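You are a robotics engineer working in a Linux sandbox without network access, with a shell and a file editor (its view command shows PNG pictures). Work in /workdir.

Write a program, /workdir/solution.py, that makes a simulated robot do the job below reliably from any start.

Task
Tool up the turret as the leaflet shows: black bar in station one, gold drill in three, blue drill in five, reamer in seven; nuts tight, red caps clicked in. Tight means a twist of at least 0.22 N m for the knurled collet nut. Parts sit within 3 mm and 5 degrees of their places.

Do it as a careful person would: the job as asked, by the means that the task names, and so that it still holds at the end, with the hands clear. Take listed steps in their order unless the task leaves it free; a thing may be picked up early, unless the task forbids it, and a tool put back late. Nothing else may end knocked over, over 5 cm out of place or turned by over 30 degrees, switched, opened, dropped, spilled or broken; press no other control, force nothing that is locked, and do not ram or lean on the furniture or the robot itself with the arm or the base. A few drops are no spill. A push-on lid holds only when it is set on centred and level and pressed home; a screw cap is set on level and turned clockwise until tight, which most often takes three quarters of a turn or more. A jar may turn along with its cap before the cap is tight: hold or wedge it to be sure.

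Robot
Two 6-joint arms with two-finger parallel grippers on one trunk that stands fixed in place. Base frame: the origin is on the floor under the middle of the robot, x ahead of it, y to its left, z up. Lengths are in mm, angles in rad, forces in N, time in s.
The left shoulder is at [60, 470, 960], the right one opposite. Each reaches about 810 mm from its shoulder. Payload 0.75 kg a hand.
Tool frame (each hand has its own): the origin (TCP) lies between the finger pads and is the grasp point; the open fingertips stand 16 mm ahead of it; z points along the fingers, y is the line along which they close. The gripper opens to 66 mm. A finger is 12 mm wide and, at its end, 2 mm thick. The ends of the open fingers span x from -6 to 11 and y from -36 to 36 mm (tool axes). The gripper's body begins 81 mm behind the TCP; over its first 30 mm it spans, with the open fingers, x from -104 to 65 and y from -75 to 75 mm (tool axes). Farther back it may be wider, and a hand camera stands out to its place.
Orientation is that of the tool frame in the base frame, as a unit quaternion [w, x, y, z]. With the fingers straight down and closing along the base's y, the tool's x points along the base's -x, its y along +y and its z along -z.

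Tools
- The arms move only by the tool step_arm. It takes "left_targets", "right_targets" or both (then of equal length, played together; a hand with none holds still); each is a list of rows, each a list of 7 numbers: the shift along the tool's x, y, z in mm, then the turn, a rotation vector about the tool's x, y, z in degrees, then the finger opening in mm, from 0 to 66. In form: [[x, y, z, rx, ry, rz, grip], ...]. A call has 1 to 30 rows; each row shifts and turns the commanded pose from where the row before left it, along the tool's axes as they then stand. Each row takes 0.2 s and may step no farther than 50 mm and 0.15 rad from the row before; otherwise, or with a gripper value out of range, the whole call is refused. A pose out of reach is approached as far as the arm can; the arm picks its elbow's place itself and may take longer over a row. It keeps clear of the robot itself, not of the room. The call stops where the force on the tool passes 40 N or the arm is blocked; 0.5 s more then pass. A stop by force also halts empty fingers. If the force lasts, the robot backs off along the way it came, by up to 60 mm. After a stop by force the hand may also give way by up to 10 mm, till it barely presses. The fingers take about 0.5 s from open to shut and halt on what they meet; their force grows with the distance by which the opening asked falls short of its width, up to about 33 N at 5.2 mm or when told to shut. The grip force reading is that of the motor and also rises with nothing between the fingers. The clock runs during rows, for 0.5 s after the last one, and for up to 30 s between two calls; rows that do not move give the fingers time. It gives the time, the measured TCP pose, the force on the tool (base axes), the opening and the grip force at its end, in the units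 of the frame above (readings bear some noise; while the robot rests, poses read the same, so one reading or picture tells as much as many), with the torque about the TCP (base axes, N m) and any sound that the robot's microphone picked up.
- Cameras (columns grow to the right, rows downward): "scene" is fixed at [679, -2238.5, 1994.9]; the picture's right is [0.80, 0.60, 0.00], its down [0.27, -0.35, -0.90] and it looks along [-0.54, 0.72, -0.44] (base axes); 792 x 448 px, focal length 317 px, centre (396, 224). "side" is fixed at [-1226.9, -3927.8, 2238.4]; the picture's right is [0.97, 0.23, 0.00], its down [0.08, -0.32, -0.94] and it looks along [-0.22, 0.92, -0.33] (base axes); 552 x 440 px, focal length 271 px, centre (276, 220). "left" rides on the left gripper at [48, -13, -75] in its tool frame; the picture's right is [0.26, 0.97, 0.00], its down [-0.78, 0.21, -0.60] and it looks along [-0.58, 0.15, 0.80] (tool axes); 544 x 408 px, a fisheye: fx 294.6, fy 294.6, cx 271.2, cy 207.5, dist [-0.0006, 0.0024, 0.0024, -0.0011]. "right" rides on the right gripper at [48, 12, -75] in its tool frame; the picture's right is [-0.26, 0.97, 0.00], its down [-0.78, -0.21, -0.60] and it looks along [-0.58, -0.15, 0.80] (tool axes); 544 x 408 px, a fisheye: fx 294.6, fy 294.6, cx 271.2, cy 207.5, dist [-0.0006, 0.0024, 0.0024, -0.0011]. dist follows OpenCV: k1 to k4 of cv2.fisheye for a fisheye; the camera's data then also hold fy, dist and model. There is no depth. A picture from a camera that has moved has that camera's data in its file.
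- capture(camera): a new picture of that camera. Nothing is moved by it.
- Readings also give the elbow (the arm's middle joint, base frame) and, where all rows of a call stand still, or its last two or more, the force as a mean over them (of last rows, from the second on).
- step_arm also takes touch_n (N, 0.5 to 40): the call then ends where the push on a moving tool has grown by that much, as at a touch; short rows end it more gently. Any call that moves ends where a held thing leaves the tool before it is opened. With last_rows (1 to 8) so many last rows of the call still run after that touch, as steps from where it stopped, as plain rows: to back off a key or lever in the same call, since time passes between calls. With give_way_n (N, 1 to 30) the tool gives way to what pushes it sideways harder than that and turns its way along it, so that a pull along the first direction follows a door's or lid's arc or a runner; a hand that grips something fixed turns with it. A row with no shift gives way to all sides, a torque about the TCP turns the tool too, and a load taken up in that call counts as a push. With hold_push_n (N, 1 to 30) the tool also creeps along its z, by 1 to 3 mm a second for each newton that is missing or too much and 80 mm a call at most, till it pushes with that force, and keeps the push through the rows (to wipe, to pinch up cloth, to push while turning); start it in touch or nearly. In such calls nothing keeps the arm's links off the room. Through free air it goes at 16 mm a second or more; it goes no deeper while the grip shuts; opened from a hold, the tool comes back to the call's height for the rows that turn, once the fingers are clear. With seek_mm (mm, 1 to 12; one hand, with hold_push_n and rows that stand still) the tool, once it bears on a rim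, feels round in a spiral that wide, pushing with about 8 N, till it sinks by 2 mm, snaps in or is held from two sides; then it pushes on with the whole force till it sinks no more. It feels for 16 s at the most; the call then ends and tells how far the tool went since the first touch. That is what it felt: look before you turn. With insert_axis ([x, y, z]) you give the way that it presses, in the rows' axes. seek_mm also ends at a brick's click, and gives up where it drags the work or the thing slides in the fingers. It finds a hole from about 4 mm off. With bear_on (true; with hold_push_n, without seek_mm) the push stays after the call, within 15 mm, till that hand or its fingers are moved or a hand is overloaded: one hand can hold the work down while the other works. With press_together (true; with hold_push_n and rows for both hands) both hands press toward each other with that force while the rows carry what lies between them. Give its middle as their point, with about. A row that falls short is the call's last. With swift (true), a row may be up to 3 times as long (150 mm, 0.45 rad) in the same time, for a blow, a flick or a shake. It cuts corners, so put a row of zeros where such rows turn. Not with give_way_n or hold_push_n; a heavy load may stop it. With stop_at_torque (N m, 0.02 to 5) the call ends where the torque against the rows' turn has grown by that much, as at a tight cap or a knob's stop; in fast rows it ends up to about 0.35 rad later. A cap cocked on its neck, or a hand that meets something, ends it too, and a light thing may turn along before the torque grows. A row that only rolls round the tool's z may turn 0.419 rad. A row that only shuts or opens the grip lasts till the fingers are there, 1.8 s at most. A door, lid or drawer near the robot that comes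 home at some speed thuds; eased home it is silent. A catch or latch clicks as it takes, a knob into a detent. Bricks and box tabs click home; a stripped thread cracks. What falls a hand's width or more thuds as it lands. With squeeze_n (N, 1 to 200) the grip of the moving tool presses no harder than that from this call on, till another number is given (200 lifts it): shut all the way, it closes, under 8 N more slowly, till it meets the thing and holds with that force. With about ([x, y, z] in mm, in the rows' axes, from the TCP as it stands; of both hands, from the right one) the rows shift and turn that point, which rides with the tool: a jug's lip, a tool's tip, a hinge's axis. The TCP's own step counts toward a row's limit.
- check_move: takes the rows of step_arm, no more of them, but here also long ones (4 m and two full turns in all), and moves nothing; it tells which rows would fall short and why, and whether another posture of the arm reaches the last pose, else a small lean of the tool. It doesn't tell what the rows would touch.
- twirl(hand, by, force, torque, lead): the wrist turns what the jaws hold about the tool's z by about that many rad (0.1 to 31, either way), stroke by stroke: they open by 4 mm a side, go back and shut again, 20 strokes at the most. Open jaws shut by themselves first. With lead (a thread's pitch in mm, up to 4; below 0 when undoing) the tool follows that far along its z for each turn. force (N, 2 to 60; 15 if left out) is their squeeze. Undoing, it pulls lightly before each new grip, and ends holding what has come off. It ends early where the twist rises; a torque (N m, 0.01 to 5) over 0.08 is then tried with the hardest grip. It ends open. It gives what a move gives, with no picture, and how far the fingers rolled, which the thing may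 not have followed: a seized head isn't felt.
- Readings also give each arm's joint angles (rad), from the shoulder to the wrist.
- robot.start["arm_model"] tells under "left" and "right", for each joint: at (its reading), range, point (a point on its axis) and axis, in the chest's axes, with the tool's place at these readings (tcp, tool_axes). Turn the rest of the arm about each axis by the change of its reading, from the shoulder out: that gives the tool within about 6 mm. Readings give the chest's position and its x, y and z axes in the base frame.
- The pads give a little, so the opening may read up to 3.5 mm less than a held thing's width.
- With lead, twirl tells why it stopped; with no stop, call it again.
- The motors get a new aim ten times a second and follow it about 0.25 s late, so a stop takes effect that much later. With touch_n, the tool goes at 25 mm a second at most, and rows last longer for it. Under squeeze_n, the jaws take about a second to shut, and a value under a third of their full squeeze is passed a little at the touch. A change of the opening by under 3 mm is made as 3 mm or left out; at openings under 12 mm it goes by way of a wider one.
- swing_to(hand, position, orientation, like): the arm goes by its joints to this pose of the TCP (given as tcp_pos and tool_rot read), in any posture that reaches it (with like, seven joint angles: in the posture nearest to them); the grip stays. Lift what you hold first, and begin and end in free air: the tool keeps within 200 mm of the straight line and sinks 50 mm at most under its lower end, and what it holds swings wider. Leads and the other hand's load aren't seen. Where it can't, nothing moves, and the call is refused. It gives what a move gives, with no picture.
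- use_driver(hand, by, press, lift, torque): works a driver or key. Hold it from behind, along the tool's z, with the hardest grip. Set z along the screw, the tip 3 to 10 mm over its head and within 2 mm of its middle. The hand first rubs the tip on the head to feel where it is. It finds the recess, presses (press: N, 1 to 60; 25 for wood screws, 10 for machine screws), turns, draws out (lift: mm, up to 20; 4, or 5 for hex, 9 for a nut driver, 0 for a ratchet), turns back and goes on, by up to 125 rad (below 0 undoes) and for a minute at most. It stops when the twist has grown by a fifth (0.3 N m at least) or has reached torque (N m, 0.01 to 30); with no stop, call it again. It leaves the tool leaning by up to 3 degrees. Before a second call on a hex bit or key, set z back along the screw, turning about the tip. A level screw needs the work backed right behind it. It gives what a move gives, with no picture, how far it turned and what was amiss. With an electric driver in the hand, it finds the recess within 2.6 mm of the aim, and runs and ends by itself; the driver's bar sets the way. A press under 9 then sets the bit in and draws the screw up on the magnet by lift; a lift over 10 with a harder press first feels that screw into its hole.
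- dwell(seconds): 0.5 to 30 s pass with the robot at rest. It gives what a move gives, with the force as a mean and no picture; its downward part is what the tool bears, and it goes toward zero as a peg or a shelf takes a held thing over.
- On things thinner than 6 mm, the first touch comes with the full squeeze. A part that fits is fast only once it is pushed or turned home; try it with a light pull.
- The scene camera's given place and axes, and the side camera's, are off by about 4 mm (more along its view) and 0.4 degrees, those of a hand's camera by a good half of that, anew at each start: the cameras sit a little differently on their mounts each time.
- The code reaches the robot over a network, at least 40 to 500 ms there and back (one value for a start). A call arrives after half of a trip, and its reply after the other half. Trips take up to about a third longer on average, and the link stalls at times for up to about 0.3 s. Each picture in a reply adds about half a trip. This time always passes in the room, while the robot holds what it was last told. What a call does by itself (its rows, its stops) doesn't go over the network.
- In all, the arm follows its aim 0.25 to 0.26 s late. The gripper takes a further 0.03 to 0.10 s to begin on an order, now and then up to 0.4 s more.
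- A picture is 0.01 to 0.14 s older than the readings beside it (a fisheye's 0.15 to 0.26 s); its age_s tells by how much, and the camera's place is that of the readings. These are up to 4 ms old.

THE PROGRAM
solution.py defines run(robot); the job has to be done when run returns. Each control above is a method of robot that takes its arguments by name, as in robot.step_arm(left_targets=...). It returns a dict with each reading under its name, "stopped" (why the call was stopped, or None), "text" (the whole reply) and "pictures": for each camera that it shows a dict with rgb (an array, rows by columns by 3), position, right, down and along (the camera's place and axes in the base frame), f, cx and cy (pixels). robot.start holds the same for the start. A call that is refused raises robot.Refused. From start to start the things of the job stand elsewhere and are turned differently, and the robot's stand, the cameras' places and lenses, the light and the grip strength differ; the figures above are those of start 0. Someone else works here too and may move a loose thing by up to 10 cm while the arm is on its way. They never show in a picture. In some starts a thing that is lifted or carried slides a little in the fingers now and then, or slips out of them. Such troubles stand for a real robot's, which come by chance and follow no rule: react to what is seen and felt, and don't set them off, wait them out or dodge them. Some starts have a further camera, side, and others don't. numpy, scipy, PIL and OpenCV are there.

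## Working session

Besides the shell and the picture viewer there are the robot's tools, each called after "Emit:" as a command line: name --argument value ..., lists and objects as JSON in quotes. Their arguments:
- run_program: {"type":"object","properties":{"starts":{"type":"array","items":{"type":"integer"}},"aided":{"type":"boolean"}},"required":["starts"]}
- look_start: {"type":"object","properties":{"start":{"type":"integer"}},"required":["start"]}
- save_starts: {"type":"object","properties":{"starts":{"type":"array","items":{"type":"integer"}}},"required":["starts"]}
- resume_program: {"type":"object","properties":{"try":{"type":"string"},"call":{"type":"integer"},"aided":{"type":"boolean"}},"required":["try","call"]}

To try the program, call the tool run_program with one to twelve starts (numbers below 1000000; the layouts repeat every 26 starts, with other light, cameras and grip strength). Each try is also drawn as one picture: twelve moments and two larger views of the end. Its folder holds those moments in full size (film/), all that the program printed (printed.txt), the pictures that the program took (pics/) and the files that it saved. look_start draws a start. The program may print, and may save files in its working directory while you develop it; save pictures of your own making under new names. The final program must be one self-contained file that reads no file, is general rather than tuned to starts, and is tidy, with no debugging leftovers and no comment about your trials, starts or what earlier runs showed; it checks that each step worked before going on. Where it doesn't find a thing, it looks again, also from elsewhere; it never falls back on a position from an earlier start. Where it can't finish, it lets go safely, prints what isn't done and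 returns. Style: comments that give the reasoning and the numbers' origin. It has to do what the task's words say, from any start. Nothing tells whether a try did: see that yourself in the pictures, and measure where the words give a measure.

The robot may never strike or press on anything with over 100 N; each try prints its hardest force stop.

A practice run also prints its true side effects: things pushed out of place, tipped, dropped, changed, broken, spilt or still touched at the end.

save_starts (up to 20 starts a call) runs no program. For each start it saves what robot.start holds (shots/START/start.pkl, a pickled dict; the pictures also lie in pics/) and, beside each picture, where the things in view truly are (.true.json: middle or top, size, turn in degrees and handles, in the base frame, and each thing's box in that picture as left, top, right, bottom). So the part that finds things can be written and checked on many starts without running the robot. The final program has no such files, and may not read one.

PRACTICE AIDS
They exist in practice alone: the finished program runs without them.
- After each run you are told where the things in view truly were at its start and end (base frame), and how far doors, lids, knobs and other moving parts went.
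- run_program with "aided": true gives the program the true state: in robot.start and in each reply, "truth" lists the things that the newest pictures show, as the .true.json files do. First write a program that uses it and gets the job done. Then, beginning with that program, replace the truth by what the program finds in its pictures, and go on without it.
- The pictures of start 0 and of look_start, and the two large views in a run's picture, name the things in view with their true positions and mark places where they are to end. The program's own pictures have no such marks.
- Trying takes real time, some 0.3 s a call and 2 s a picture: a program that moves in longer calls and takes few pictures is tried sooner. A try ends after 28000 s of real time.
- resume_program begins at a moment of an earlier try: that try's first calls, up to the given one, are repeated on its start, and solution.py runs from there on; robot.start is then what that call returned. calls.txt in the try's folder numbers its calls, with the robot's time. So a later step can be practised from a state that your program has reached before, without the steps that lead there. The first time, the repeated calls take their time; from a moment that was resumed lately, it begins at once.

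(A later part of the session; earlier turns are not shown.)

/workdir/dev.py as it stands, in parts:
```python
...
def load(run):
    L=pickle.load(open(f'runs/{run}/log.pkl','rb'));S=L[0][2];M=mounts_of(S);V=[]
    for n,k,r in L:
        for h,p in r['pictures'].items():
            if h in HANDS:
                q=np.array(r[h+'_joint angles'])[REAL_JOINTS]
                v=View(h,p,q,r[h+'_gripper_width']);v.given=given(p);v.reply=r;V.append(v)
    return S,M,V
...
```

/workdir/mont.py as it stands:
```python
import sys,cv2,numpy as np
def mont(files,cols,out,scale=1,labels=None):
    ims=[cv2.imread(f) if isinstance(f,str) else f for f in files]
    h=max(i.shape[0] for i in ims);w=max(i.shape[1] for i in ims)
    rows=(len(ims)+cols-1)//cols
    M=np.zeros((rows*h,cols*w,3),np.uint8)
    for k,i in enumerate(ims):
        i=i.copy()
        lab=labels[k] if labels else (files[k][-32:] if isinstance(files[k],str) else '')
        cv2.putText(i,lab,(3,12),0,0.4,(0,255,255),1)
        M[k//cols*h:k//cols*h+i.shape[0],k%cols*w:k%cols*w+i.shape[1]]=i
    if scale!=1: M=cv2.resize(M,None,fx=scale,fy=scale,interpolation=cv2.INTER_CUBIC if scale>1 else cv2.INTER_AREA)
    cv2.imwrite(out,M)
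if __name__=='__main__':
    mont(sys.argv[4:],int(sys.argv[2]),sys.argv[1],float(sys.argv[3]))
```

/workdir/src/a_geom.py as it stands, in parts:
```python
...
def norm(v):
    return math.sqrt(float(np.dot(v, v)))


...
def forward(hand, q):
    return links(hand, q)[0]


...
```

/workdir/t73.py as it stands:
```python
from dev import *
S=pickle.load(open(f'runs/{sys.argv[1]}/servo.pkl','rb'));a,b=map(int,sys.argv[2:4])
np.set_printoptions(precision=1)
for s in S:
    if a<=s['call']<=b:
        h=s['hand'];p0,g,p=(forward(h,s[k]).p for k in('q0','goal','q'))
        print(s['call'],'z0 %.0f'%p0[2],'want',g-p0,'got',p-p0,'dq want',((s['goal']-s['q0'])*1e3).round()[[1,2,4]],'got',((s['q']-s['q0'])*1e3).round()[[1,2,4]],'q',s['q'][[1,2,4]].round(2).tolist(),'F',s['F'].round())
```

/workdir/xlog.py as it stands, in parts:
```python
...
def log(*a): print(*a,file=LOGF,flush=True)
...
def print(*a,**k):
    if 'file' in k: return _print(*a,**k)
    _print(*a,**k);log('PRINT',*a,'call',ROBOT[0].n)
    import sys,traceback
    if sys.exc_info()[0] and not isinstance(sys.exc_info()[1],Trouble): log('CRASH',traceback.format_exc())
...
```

View /workdir/v/a.png

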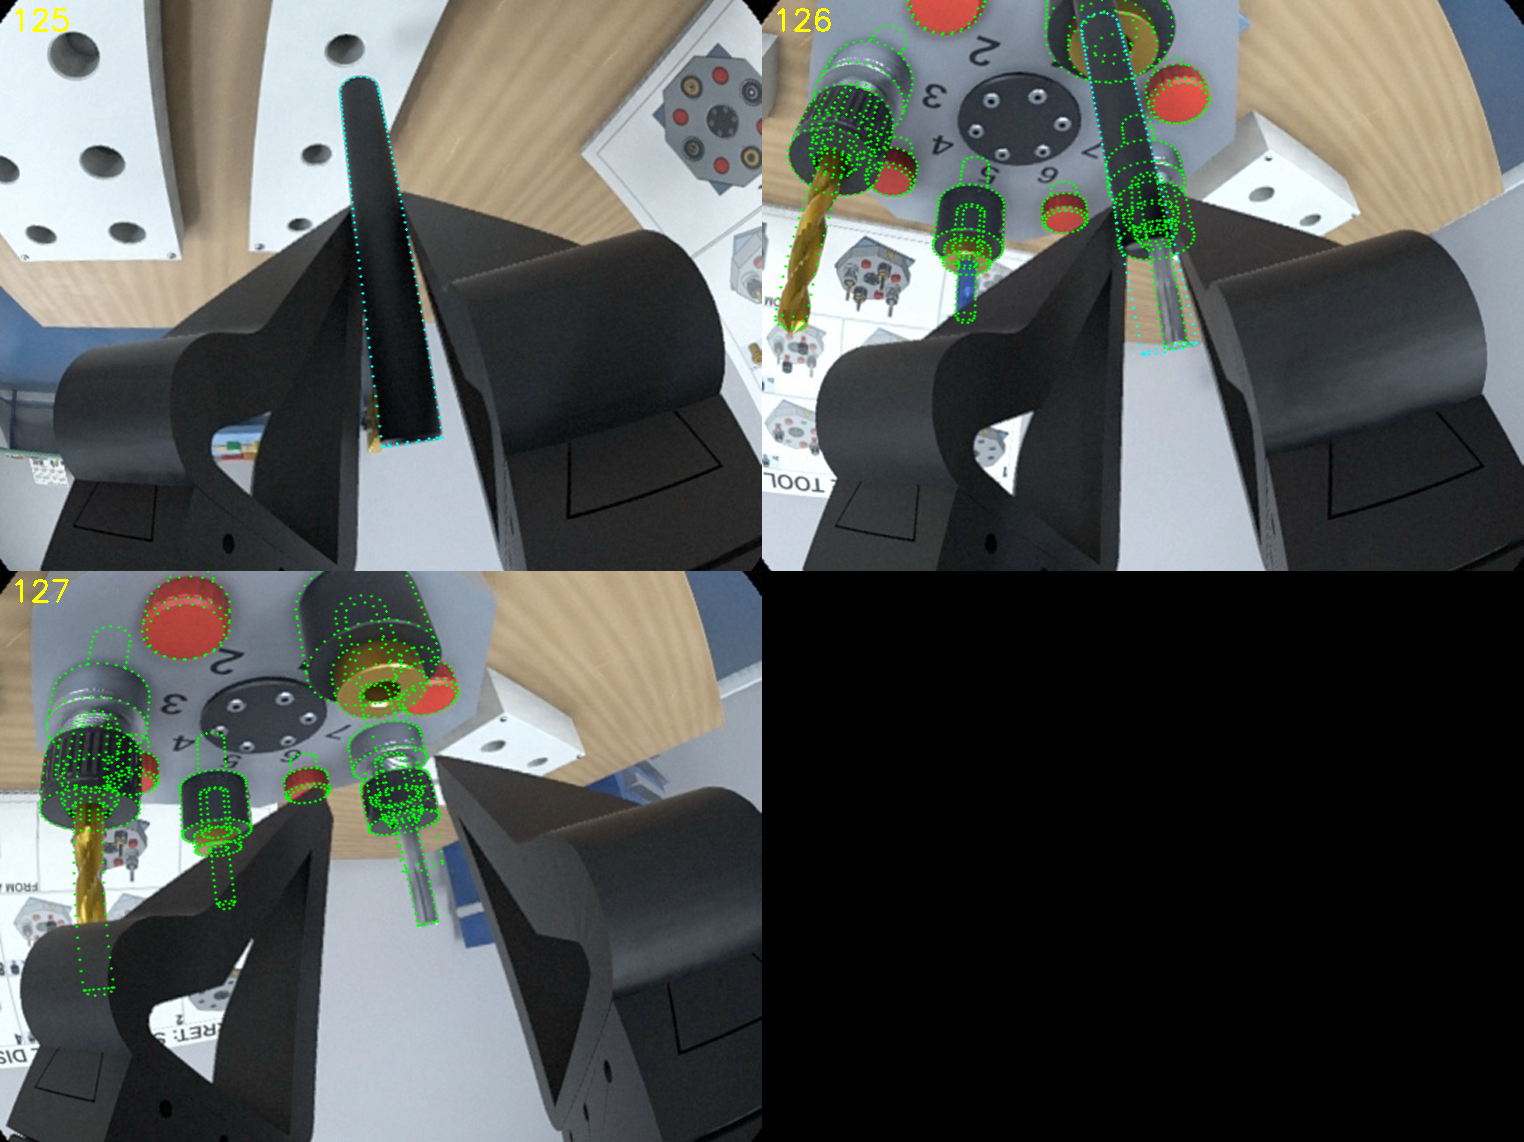

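```bash
cd /workdir && cat > t102.py <<'EOF'
from dev import *
import re,os
for d in sorted(glob.glob('runs/0[56]*')):
    if not os.path.exists(d+'/servo.pkl'): continue
    S=pickle.load(open(d+'/servo.pkl','rb'))
    for i,s in enumerate(S):
        if i and s.get('load') and not S[i-1].get('load') and s['q0'][2]<0.9 and 'holder' in s['load']:
            seq=[];h=s['hand']
            for t in S[i:i+9]:
                if t['n']>2 or t['k']: break
                seq.append('%.0f(%.0f|%.0f)'%(forward(h,t['q']).p[2]-forward(h,s['q0']).p[2],t['F'][2],norm(t['F'][:2])))
            print(d[5:],h[0],s['load'][:3],s['q0'][[1,2,4]].round(2),'Fz0 %.0f'%S[i-1]['F'][2],' '.join(seq))
EOF
ulimit -v 3000000; python3 t102.py | cut -c1-200; python3 t73.py 064_start225 311 325 | cut -c1-200; python3 - <<'EOF'
import glob,re
import numpy as np
v=[]
for f in glob.glob('/workdir/runs/06[34]*/log.txt'):
    for l in open(f):
        if l.startswith('TAKE'): k=l[5:16]
        if l.startswith('   lower'):
            z=float(re.findall(r',(-?[\d.]+)\(',l)[-1]);v.append((z,k,f[14:26]))
v.sort();print(len(v),v[:12])
EOF
```

```text
057_start132 l col [1.13 0.77 0.57] Fz0 5 -0(-6|1) 2(-10|20) 6(-13|23) 15(-12|22) 21(-12|17)
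057_start147 r col [1.19 0.64 0.5 ] Fz0 4 0(-11|25) 2(-7|6) 4(-10|2) 5(-16|26) 6(-15|10) 0(-12|25) 7(-9|7) 0(-14|32) 9(-2|19)
057_start147 l col [1.14 0.73 0.75] Fz0 4 0(-9|22) 1(-10|7) 9(-11|15) 25(-11|29) 37(-11|1) 47(-10|3)
057_start154 l bor [1.12 0.83 0.69] Fz0 3 0(-8|4) 2(-7|8) 6(-13|26) 15(-14|25) 24(-14|17)
057_start155 l bor [1.   0.88 0.72] Fz0 2 1(-6|1) 1(-10|27) 7(-11|20) 41(-0|3)
058_start156 r bor [1.06 0.77 0.78] Fz0 -5 0(-3|23) 3(-10|12) 5(-11|13) 14(-10|10) 24(-11|1)
058_start158 l col [1.09 0.84 0.47] Fz0 4 0(-10|17) 1(-10|5) 6(-10|1) 26(-13|24)
058_start176 l col [1.16 0.8  0.37] Fz0 6 0(-11|24) 2(-11|12) 5(-10|4) 13(-12|15) 13(-8|24) 15(-7|2) 20(-7|8)
058_start178 l col [1.07 0.87 0.63] Fz0 4 0(-7|2) 2(-11|12) 9(-13|25) 21(-13|20)
058_start180 l bor [1.09 0.82 0.65] Fz0 4 0(-11|26) 1(-9|8) 10(-9|9) 5(-11|22) 10(-10|3) 8(-11|18) 10(-11|10) 14(-11|3) 12(-9|22)
058_start181 l bor [1.01 0.88 0.73] Fz0 -5 0(-4|17) 3(-11|25) 8(-11|11) 22(-11|13)
058_start181 l bor [0.98 0.88 0.75] Fz0 -5 0(-4|1) 2(-10|13) 8(-11|10) 25(-11|16)
059_start158 l col [1.09 0.85 0.47] Fz0 -4 -0(-6|20) 0(-6|1) 3(-12|4) 12(-13|8) 27(-12|22)
060_start158 l col [1.08 0.86 0.46] Fz0 -7 0(-5|18) 1(-4|7) 3(-11|5) 11(-11|8) 27(-12|23)
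061_start182 r bor [1.06 0.78 0.77] Fz0 -4 1(-2|4) 3(-10|6) 8(-11|13) 25(-11|28)
061_start196 r bor [1.05 0.83 0.75] Fz0 -5 0(-5|7) 1(-4|5) 3(-11|3) 14(-11|9) 32(-11|14) 44(-12|2)
063_start200 r col [1.08 0.86 0.96] Fz0 4 -0(-7|2) 2(-11|2) 12(-11|25) 23(-10|23)
063_start205 r col [1.07 0.87 0.96] Fz0 4 -0(-8|9) 5(-10|17) 20(-10|18)
063_start205 r bor [1.06 0.83 0.55] Fz0 3 0(-10|27) 1(-10|2) 5(-10|8) 22(-11|10)
064_start225 l col [1.02 0.89 0.6 ] Fz0 -4 0(-5|20) 0(-7|5) 6(-10|15) 22(-11|7) 24(-11|9) 30(-11|4)
064_start225 r col [1.12 0.73 0.41] Fz0 3 -0(-8|25) 2(-10|20) 2(-11|10) 3(-14|21) 4(-17|15) 2(-8|14) 3(-10|28) 2(-12|3) 9(-10|2)
313 z0 888 want [-7.5 -6.5  6.9] got [-6.  -4.6 28.4] dq want [-72. 119. -47.] got [-100.  121.  -58.] q [0.97, 0.79, 0.38] F [20. 16. -3.]
314 z0 916 want [-20.4 -18.   -4.4] got [-20.4 -17.4  -2.3] dq want [-116.  219.  -67.] got [-119.  219.  -69.] q [0.85, 1.01, 0.31] F [16. 14. -3.]
315 z0 914 want [-345.8 -453.6  170.5] got [-346.7 -455.8  169.8] dq want [-1404.   994.  1287.] got [-1424.  1011.  1265.] q [-0.57, 2.02, 1.58] F [5. 2. 4.]
316 z0 1081 want [ -15.5  -52.6 -131.2] got [ -13.5  -53.3 -130.3] dq want [   2.  444. -467.] got [   7.  438. -469.] q [-0.57, 2.47, 1.12] F [ 1. -1.  4.]
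318 z0 950 want [169.2 -12.3  -1.1] got [167.4 -10.2  -5.5] dq want [ 579. -522.  -56.] got [ 586. -517.  -55.] q [0.02, 1.95, 1.06] F [-10.   1.  -1.]
320 z0 945 want [170.7  -8.3   4.3] got [171.8 -10.2   3.6] dq want [ 545. -823.  262.] got [ 559. -846.  281.] q [0.57, 1.11, 1.35] F [-16.   1.  -3.]
322 z0 948 want [ -14.5 -137.6  -15.9] got [ -11.2 -136.   -15.1] dq want [ -14.   94. -225.] got [ -13.   92. -235.] q [0.56, 1.2, 1.11] F [17. -7.  0.]
324 z0 933 want [-142.1   -6.2   16. ] got [-141.2   -6.2   19.2] dq want [-347.  473.   16.] got [-353.  471.   16.] q [0.21, 1.67, 1.13] F [10. -5. -0.]
410 [(-10.7, 'black bar r', '064_start226'), (-2.8, 'black bar r', '063_start202'), (-2.8, 'blue drill ', '064_start224'), (-2.6, 'black bar r', '064_start219'), (-2.6, 'black bar r', '064_start222'), (-2.5, 'black bar r', '064_start224'), (-2.3, 'black bar r', '063_start204'), (-2.3, 'black bar r', '064_start220'), (-2.1, 'black bar r', '063_start205'), (-2.0, 'black bar r', '063_start200'), (-2.0, 'black bar r', '064_start215'), (-1.9, 'collet hold', '063_start201')]
```

```bash
cd /workdir; wc -l src/*.py; cat src/j_hands.py
```

```text
   270 src/a_geom.py
   242 src/b_vision.py
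   227 src/c_bench.py
   132 src/d_parts.py
   139 src/e_room.py
   295 src/f_rig.py
   366 src/g_find.py
   221 src/h_eyes.py
   346 src/i_plan.py
   435 src/j_hands.py
   363 src/k_job.py
  3036 total


# --------------------------------------------------------------------------- handling the parts
LOOKING_HEIGHT = 18.0  # with the foot this far over a mouth, the camera sees both
ENTRY_TRIES = 4


def giving(hand, q, point):
    """How the joints give when a point of the tool is pushed straight up, for each mm that it rises."""
    lever = jacobian(hand, q, forward(hand, q)(point))[2]
    way = lever * [1, 1, 1, 3, 3, 3]  # the wrist's joints are about three times as soft
    return way / (way @ lever)


def close_on(rig, kind, hold, tool, steep=False):
    """Comes in from the backed-off pose and shuts the fingers on the part."""
    hand = hold.hand
    # Each move starts from where the last one truly ended, so short ones keep to the line.
    for distance in (28, 12):
        rig.glide(hand, backed_off(tool, distance, steep), rest=1)
    rig.settle(hand, tool, hold.pad, (1.0, 1.2), 4)
    rig.set_grip(hand, 0)
    # The pads give by up to 3.5 mm.
    if not -4.5 < rig.arms[hand].opening - grip_width(kind, hold.height) < 2.5:
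        raise Trouble(f"the fingers did not close on the {kind.name}")


def let_go(rig, hand, opening, steep=False):
    """Opens and backs off."""
    rig.relax(hand)
    rig.set_grip(hand, opening)
    rig.arms[hand].load = None
    tool = rig.tool(hand)
    for distance in (12, 26, BACK_OFF) if steep else (12, BACK_OFF):
        rig.glide(hand, backed_off(tool, distance, steep), rest=1)


def shove(scout, part, hand, first, shift):
    """Comes down behind a part with the fingers shut, and pushes it along."""
    rig = scout.rig
    scout.park(OTHER[hand])
    rig.set_grip(hand, 0)
    scout.travel(hand, rig.calibration.joints(hand, backed_off(first, steep=True)), rest=2)
    first = scout.for_arm(scout.look(hand), first)
    for height in (28, 14, 5, 0):
        rig.glide(hand, backed_off(first, height, steep=True), rest=1)
    # Short steps keep to the line and give the part no speed. The last one goes back, to get off it.
    shares = np.linspace(0, 1, math.ceil(norm(shift) / 8))
    for share in (*shares[1:], shares[-2]):
        rig.glide(hand, first.shifted(share * shift), rest=1)
    part.pose = part.pose.shifted(shift)
    let_go(rig, hand, 0, steep=True)
    rig.set_grip(hand, OPEN)


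class Carry:
    """One part in one hand, from taking it to letting it go."""

    def __init__(self, scout, part, hold):
        self.scout, self.rig, self.part, self.hold = scout, scout.rig, part, hold
        self.hand, self.arm, self.kind = hold.hand, scout.rig.arms[hold.hand], part.kind
        self.view = None  # the newest one; it tells what the arm's readings are off by hereabouts
        self.site = self.approach = None
        self.clicks = self.rig.clicks

    @property
    def clicked(self):
        return self.rig.clicks > self.clicks

    @property
    def holds(self):
        return self.arm.opening > self.kind.radius_at(0) / 2

    def take(self, site, approach):
        scout, rig, part, hand, hold = self.scout, self.rig, self.part, self.hand, self.hold
        scout.park(OTHER[hand])
        rig.attempt, self.approach = [(site.pose.p, hold)], approach
        views = [scout.look_at(hand, part.middle, 250)]
        if views[0]:
            scout.check_unmoved(views[0])
        rig.set_grip(hand, approach.opening)
        ready = backed_off(hold.tool(site.pose, approach.spin), steep=approach.steep)
        scout.travel(hand, rig.calibration.joints(hand, ready), rest=2)
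        self.view = scout.look(hand)
        scout.check_unmoved(self.view)
        scout.confirm(part, [view for view in views + [self.view] if view])
        moved = Pose(part.pose.p, turn_onto(site.pose.R[:, 2], part.pose.R[:, 2]) @ site.pose.R)
        close_on(rig, self.kind, hold, scout.for_arm(self.view, hold.tool(moved, approach.spin)), approach.steep)
        # Shutting has centred the part between the fingers and squared it to them.
        grasp = rig.tool(hand).inv() @ scout.for_arm(self.view, part.pose)
        axis, pad = grasp.R[:, 2], grasp(UP * hold.height)
        part.grasp = grasp.turned(turn_onto(axis, axis * [1, 0, 1]), pad).shifted(-pad * [0, 1, 0])
        part.pose, self.arm.load = None, part
        self.rise(site.lift)
        self.look()

    def rise(self, height):
        """Goes straight up.

        Where the part lags, by its weight or because it binds, the next step is led the way that the
        joints give. The pull is then straight up, and does not cock the part in its hole.
        """
        rig, hand = self.rig, self.hand
        start, risen, lag = rig.tool(hand), 0.0, 0.0
        for _ in range(round(height / 8) + 6):
            if risen > height - 3:
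                return
            up = min(risen + (8 if lag or risen < 4 else 16), height)
            path = rig.line(hand, rig.tool(hand), start.shifted(UP * (up - lag)))
            rig.follow(hand, [q + lag * giving(hand, q, self.hold.pad) for q in path])
            risen = rig.tool(hand).p[2] - start.p[2]
            lag = min(up - risen, 8.0) if up - risen > 4 else 0.0
        raise Trouble(f"the {self.kind.name} does not come up")

    def look(self):
        """Takes a picture and finds how the part sits in the fingers."""
        part = self.part
        view = self.view = self.scout.look(self.hand)
        if not self.holds:
            raise Trouble(f"the {self.kind.name} has left the fingers")
        pose, solids = view.tool @ part.grasp, self.scout.solids()
        R = np.kron(np.eye(2), view.tool.R)
        # Between the pads it can slide and pivot, but hardly leave their middle plane.
        doubt = R @ np.diag(spread([1.5, 0.5, 1.5], [1.5, 3, 1.5]) ** 2) @ R.T
        fit = Fit(self.kind, pose, doubt, [view], solids, (8, 5, 3, 2))
        if fit.agrees < 0.5:
            pad, axis = view.tool(self.hold.pad), pose.R[:, 2]
            slid = [pose.shifted(slide * axis).turned(turn(view.tool.R[:, 1] * pivot * DEG), pad)
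                    for slide in range(-15, 16, 5) for pivot in range(-32, 33, 8)]
            best = max((Fit(self.kind, start, 4 * doubt, [view], solids, (8, 5, 3, 2)) for start in slid),
                       key=lambda other: other.agrees)
            fit = best if best.agrees > max(0.45, fit.agrees + 0.12) else fit
        if fit.agrees > 0.35:
            part.grasp = view.tool.inv() @ fit.pose
        view.blockers += part.solids(view.tool @ part.grasp)
        return fit

    def tool_for(self, foot):
        """The tool's pose that has the part's foot there and its axis as the site wants it."""
        grasp, R = self.part.grasp, self.hold.tool(self.site.pose, self.approach.spin).R
        R = turn_onto(R @ grasp.R[:, 2], self.site.pose.R[:, 2]) @ R
        return self.scout.for_arm(self.view, Pose(foot - R @ grasp.p, R))

    def foot(self):
        """Where the part's foot is by the arm's readings."""
        return self.scout.for_arm(self.view, Pose(np.zeros(3))).inv()(self.rig.tool(self.hand)(self.part.grasp.p))

    def bring_over(self, site, approach):
        held = Hold.of(self.hand, self.part.grasp)
        self.site, self.approach, self.rig.attempt = site, approach, [(site.pose.p, self.hold)]
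        if abs(held.lean - self.hold.lean) > 5 * DEG or abs(held.height - self.hold.height) > 4:
            self.hold, self.approach = held, best_approach(self.rig, held, site)
            if self.approach is None:
                raise Trouble(f"the {self.kind.name} has shifted too far in the fingers")
        over = self.tool_for(site.pose.p + UP * site.lift)
        self.scout.travel(self.hand, self.rig.calibration.joints(self.hand, over), rest=1)

    def put(self, site, approach):
        """Brings the part to the site and lets it go there."""
        self.bring_over(site, approach)
        if site.mouth:
            self.insert(site.mouth, site.pose.p)
        else:
            self.set_down(site.pose.p)
        self.part.pose = site.pose
        let_go(self.rig, self.hand, self.approach.opening, self.approach.steep)

    def set_down(self, foot, mouth=None):
        self.hover(foot)
        self.feel_down(self.find_mouth(mouth, foot), 0.0, 0)
        self.lower(foot[2])

    def insert(self, mouth, foot):
        """Gets the part through the mouth and down to its seat."""
        # Pushing would only cock a part that binds. From 10 mm in, its weight takes it home once it is let go.
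        slides = mouth.guides and self.kind is not CAP
        rim, near_enough = 0.0, mouth.point[2] - foot[2] - 10 if slides else 6.0
        for attempt in range(ENTRY_TRIES):
            self.hover(mouth.point)
            point = self.find_mouth(mouth, mouth.point)
            # A picture tells least along the line of sight. If the foot has come to bear higher or
            # lower than the rim should be, then that is how far off it is along that line.
            sight = point - self.view.camera.p
            point = point + sight / sight[2] * rim * (attempt % 2)
            entered = self.feel_down(point, 5.0, 12)
            if entered:
                if mouth.guides:
                    self.lower(foot[2], near_enough if slides else 2.5)
                else:
                    self.set_down(foot, mouth)
                if self.kind is CAP and self.foot()[2] < foot[2] + 9:
                    self.click_in()
                if self.clicked or self.foot()[2] < foot[2] + near_enough:
                    return
            rim = 0.0 if entered else float(np.clip(self.foot()[2] - mouth.point[2], -5, 5))
            self.rig.relax(self.hand)
            self.rise(max(mouth.point[2] + 8 - self.foot()[2], 8))
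        raise Trouble(f"the {self.kind.name} does not go in")

    def put_away(self, slots):
        """Sets the part down wherever that is easiest with the hold that it has."""
        bench, solids = self.scout.bench, self.scout.solids()
        self.rig.relax(self.hand)
        self.rise(lift_to_clear(self.kind, self.rig.tool(self.hand) @ self.part.grasp, solids))
        self.look()
        self.hold = Hold.of(self.hand, self.part.grasp)
        for sites in (standing_rests(self.kind, bench, solids, slots), lying_rests(self.kind, bench, solids)):
            sites = [site for site in sites if best_approach(self.rig, self.hold, site)]
            if sites:
                site = min(sites, key=lambda other: other.options[self.hold.key].cost)
                return self.put(site, site.options[self.hold.key])
        raise Trouble(f"there is no place for the {self.kind.name}")

    def find_mouth(self, mouth, point):
        """Where a point on a mouth's axis truly is: the part that forms it has some play in its own seat."""
        if mouth is None or mouth.part is None:
            return point
        fit = self.scout.refit(mouth.part, [self.view], SEATED)
        return (fit.pose @ mouth.part.pose.inv())(point) if fit.agrees > PRESENT else point

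    def hover(self, point):
        """Brings the foot to where the camera sees both it and the point below, and looks."""
        self.rig.relax(self.hand)
        goal = point + UP * LOOKING_HEIGHT
        # Short moves keep to the line. The last one goes down, as will all that follow.
        for up in np.arange(max(self.foot()[2] - goal[2] - 14, 10), 7, -14):
            self.rig.glide(self.hand, self.tool_for(goal + UP * up), rest=1)
        self.rig.glide(self.hand, self.tool_for(goal), rest=1)
        axis = self.part.grasp.R[:, 2]
        self.look()
        if angle_between(axis, self.part.grasp.R[:, 2]) > 1.5 * DEG:
            self.rig.glide(self.hand, self.tool_for(goal), rest=1)

    def sink(self, move):
        """A step down. As long as the foot follows, it bears on nothing, and the command has no lead."""
        before = self.foot()[2]
        self.rig.shift(self.hand, move)
        if self.foot()[2] < before + min(0.5 * move[2], -1.2):
            self.arm.aim = None

    def feel_down(self, point, depth, rubs):
        """Steers the foot down to a point and tells whether it got that much deeper.

        The joints stick and slip, so the foot comes down about a millimetre off, which is what the
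        chamfers only just catch. Where it lands on the rim, it is rubbed round there with some 4 N,
        in a spiral that slowly widens to meet what the picture had wrong.
        """
        rubbed = 0
        for _ in range(rubs + 24):
            foot, lead = self.foot(), self.arm.lead
            if foot[2] < point[2] - depth + 1:
                return True
            bears = lead[2] < (-8 if foot[2] < point[2] + 3 else -16)
            rubbed += bears
            if rubbed > rubs or norm(lead[:2]) > 10:
                break
            aim = point + 0.55 * math.sqrt(max(rubbed - 3, 0)) * flat(2.4 * rubbed)
            down = 0.0 if bears else np.clip((foot[2] - point[2]) / 3, 2.5, 5)
            self.sink(np.r_[(0.8 if bears else 0.5) * (aim - foot)[:2], -down])
        return False

    def drag(self, other, end):
        """Dips the held tool into the bore of a loose part and draws that along to the end place."""
        top = UP * other.kind.length
        # Rubbing on the rim would only push the part about, so each try comes down afresh.
        for attempt in range(16):
            self.hover(other.pose(top))
            fit = self.scout.refit(other, [self.view], STANDING)
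            other.pose = fit.pose if fit.agrees > PRESENT else other.pose
            if self.feel_down(other.pose(top) + 0.5 * math.sqrt(attempt) * flat(2.4 * attempt), DIP, 0):
                break
        else:
            raise Trouble(f"the {self.kind.name} does not go into the {other.kind.name}")
        self.rig.relax(self.hand)
        for place in np.linspace(other.pose.p, end, math.ceil(norm(end - other.pose.p) / 12) + 1)[1:]:
            self.rig.glide(self.hand, self.tool_for(place + top - UP * DIP), rest=1)
        other.pose = Pose(self.foot() * [1, 1, 0] + UP * end[2])
        self.rise(DIP + 15)

    def lower(self, level, within=2.5):
        """Goes on down till the part bears on something, as a rule with its foot within so much of that level."""
        for _ in range(24):
            left, lead = self.foot()[2] - level, -self.arm.lead[2]
            # Short of its level, a lead alone may be the friction of a stretched arm.
            stuck = lead > 26 or (lead > 12 and self.arm.force[2] > 14)
            if stuck or (left < within and lead > 5) or left < -10:
                return
            self.sink(-UP * np.clip(left - lead, 3, 10))

    def click_in(self):
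        """Presses till the cap snaps in. The soft joints give the 15 to 20 N when led 10 to 30 mm deeper."""
        for _ in range(10):
            if self.clicked or norm(self.arm.force) > 36:
                return
            hand, q, foot = self.hand, self.arm.q, self.part.grasp.p
            self.rig.shift(hand, -4 * jacobian(hand, q, forward(hand, q)(foot))[:3] @ giving(hand, q, foot))


# ------------------------------------------------------------------------------------ the nuts
PITCH, THREAD_LENGTH = 1.5, 6.0  # the nut comes down by this much in a turn, and in all
NUT_GRIP, NUT_OPENING = 15.0, 56.0
SPIN_STEP = 10 * DEG
# A lead of the soft first joint pushes the nut sideways with a steady 13 to 17 N (much more counts as a
# blocked arm). The holder's shank then bears with 3.5 times that on its bore; with friction of 0.55 at a
# radius of 10 mm, and with its weight, it holds 0.35 N m or more. Leaning the hand that way adds to it.
WEDGING_LEAD, WEDGING_LEAN = 0.115, 4 * DEG
TIGHT, WRIST_FRICTION = 0.22, 0.15  # N m; the latter is what the hand reads when it turns a loose nut


def stances(rig, hold, site):
    """For each spin round the nut: what speaks against holding it so, and the posture; or None."""
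    own, solids, found = hand_balls(hold.hand, NUT_OPENING), site.nearby(330), []
    for spin in np.arange(36) * SPIN_STEP:
        tool = hold.tool(site.pose, spin)
        postures = postures_for(rig, hold.hand, [tool, backed_off(tool)])
        gap = -1.0
        if postures:
            swept = [placed(own, backed_off(tool, distance)) for distance in (0, BACK_OFF / 2, BACK_OFF)]
            gap = clearance(np.vstack(swept + [link_balls(links(hold.hand, postures[0])[1])]), solids, 7.0)
        found.append((ill_repute(rig, hold, site) + strain(postures[0]) + 2.5 * (7.0 - gap), postures[0]) if gap > 1.5 else None)
    return found


def strokes(rig, site, lengths):
    """The clockwise strokes, of so many steps, that there is room for: their cost, hold, first spin and angle."""
    for hold in (Hold(hand, lean * DEG, NUT_GRIP) for hand in HANDS for lean in range(0, 71, 10)):
        found = stances(rig, hold, site)
        for length in lengths:
            for first in range(36):
                arc = [found[(first - k) % 36] for k in range(length + 1)]
                if all(arc) and all(np.abs(a[1] - b[1]).max() < 0.5 for a, b in zip(arc, arc[1:])):
                    yield max(cost for cost, _ in arc), hold, first * SPIN_STEP, length * SPIN_STEP


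class Spanner:
    """One hand that turns a nut, stroke by stroke."""

    def __init__(self, scout, nut, seat, lengths, drawback):
        """Picks the best stroke; drawback tells from its hand, first spin and angle what else speaks against one."""
        options = strokes(scout.rig, Site(NUT, seat, scout.solids([nut])), lengths)
        best = min(options, key=lambda option: option[0] + drawback(option[1].hand, *option[2:]), default=None)
        if best is None:
            raise Trouble("there is no room to turn the nut")
        _, self.hold, self.spin, self.stroke = best
        self.scout, self.rig, self.nut, self.hand = scout, scout.rig, nut, self.hold.hand
        self.arm, self.view = self.rig.arms[self.hand], None
        self.side = 0  # that to which it wedges the holder: 1 is the left as seen from the shoulder
        self.rig.attempt = [(seat.p, self.hold)]

    def tool(self, turned, sunk=0.0):
        """The tool's pose when it has turned so far through a stroke."""
        tool = self.hold.tool(Pose(self.nut.pose.p - UP * sunk), self.spin - turned)
        return self.scout.for_arm(self.view, tool) if self.view else tool

    def arrive(self):
        self.scout.park(OTHER[self.hand])
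        self.rig.set_grip(self.hand, NUT_OPENING)
        self.scout.travel(self.hand, self.rig.calibration.joints(self.hand, backed_off(self.tool(0.0))), rest=2)
        self.view = self.scout.look(self.hand)
        close_on(self.rig, NUT, self.hold, self.tool(0.0))

    def posture(self, turned, sunk):
        tool, inward = self.tool(turned, sunk), flat(heading(SHOULDER[self.hand] - self.nut.pose.p))
        tool = tool.turned(turn(inward * self.side * WEDGING_LEAN), tool(self.hold.pad))
        return self.rig.calibration.joints(self.hand, tool) + MIRROR[self.hand] * self.side * WEDGING_LEAD * np.eye(6)[0]

    def swing(self, first, last, sunk=(0.0, 0.0)):
        count = max(1, math.ceil(abs(last - first) / (7 * DEG)))
        path = [self.posture(*stage) for stage in np.linspace((first, sunk[0]), (last, sunk[1]), count + 1)[1:]]
        if any(map(beyond_reserve, path)):
            raise Trouble(f"the {self.hand} arm cannot swing round the nut")
        self.rig.follow(self.hand, path, rest=1, pressing=bool(self.side))

    def grip_anew(self, sunk=0.0):
        """Opens at the end of a stroke, swings back and shuts again."""
        self.rig.set_grip(self.hand, NUT_OPENING)
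        self.swing(self.stroke, 0.0, (sunk, sunk))
        self.rig.settle(self.hand, self.tool(0.0, sunk), self.hold.pad, (1.2, 1.2), 3)
        self.rig.set_grip(self.hand, 0)

    def twist(self):
        """The clockwise twist on the nut, in N m."""
        lever = (self.rig.tool(self.hand).p - self.nut.pose.p) / 1000
        return (self.arm.moment + cross(lever, self.arm.force))[2] - WRIST_FRICTION

    def wedged_stroke(self, side):
        """A stroke with the holder wedged in its bore; returns the greatest twist."""
        self.side, twists, angles = side, [], np.linspace(0.0, self.stroke, 11)
        self.swing(0.0, 0.0)
        for first, last in zip(angles, angles[1:]):
            self.swing(first, last)
            twists.append(self.twist())
        self.side = 0
        self.swing(self.stroke, self.stroke)
        return max(twists)


def run_down(scout, nut, seat):
    """Turns the nut down its thread; returns pictures of it afterwards."""
    # Each stroke is one more chance to jog the nut, so few long ones are better.
    spanner = Spanner(scout, nut, seat, (3, 5, 8, 12, 18, 24), lambda hand, spin, stroke: 2 * math.pi / stroke)
    hand, stroke, left = spanner.hand, spanner.stroke, max(nut.pose.p[2] - seat.p[2], 0.0)
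    spanner.arrive()
    # The holder is dragged along by up to a tenth of each stroke.
    count = math.ceil(1.1 * left / PITCH * 2 * math.pi / stroke) + 1
    sunk = np.minimum(np.arange(count + 1) * PITCH * stroke / (2 * math.pi), left)
    for k in range(count):
        if k:
            spanner.grip_anew(sunk[k])
        # Bearing down a little lets the thread take.
        spanner.swing(0.0, stroke, (sunk[k] + 1.0, sunk[k + 1] + 1.5))
    let_go(scout.rig, hand, NUT_OPENING)
    # From above, its height is hard to tell.
    views = [scout.look(hand), scout.look_at(hand, nut.middle, 230, leans=(40, 32, 48, 24, 16))]
    return [view for view in views if view]


def tighten(scout, nut, seat):
    """Turns the nut till it has been felt tight in four strokes.

    Left alone, the holder turns along at 0.1 N m, and a second hand cannot always reach it. So it
    is wedged, to either side in turn: the push then adds to the twist read as often as it takes away.
    """
    def askew(hand, spin, stroke):
        # The push should bear on a pad, and not draw the nut out from between the fingers.
        return 40 * math.sin(spin - stroke / 2 - heading(seat.p - SHOULDER[hand])) ** 2

    spanner, firm = Spanner(scout, nut, seat, (3,), askew), 0
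    spanner.arrive()
    for k in range(24):
        firm += spanner.wedged_stroke((-1) ** k) > TIGHT + 0.03
        if firm == 4:
            return let_go(scout.rig, spanner.hand, NUT_OPENING)
        spanner.grip_anew()
    raise Trouble("the nut does not get tight")
```

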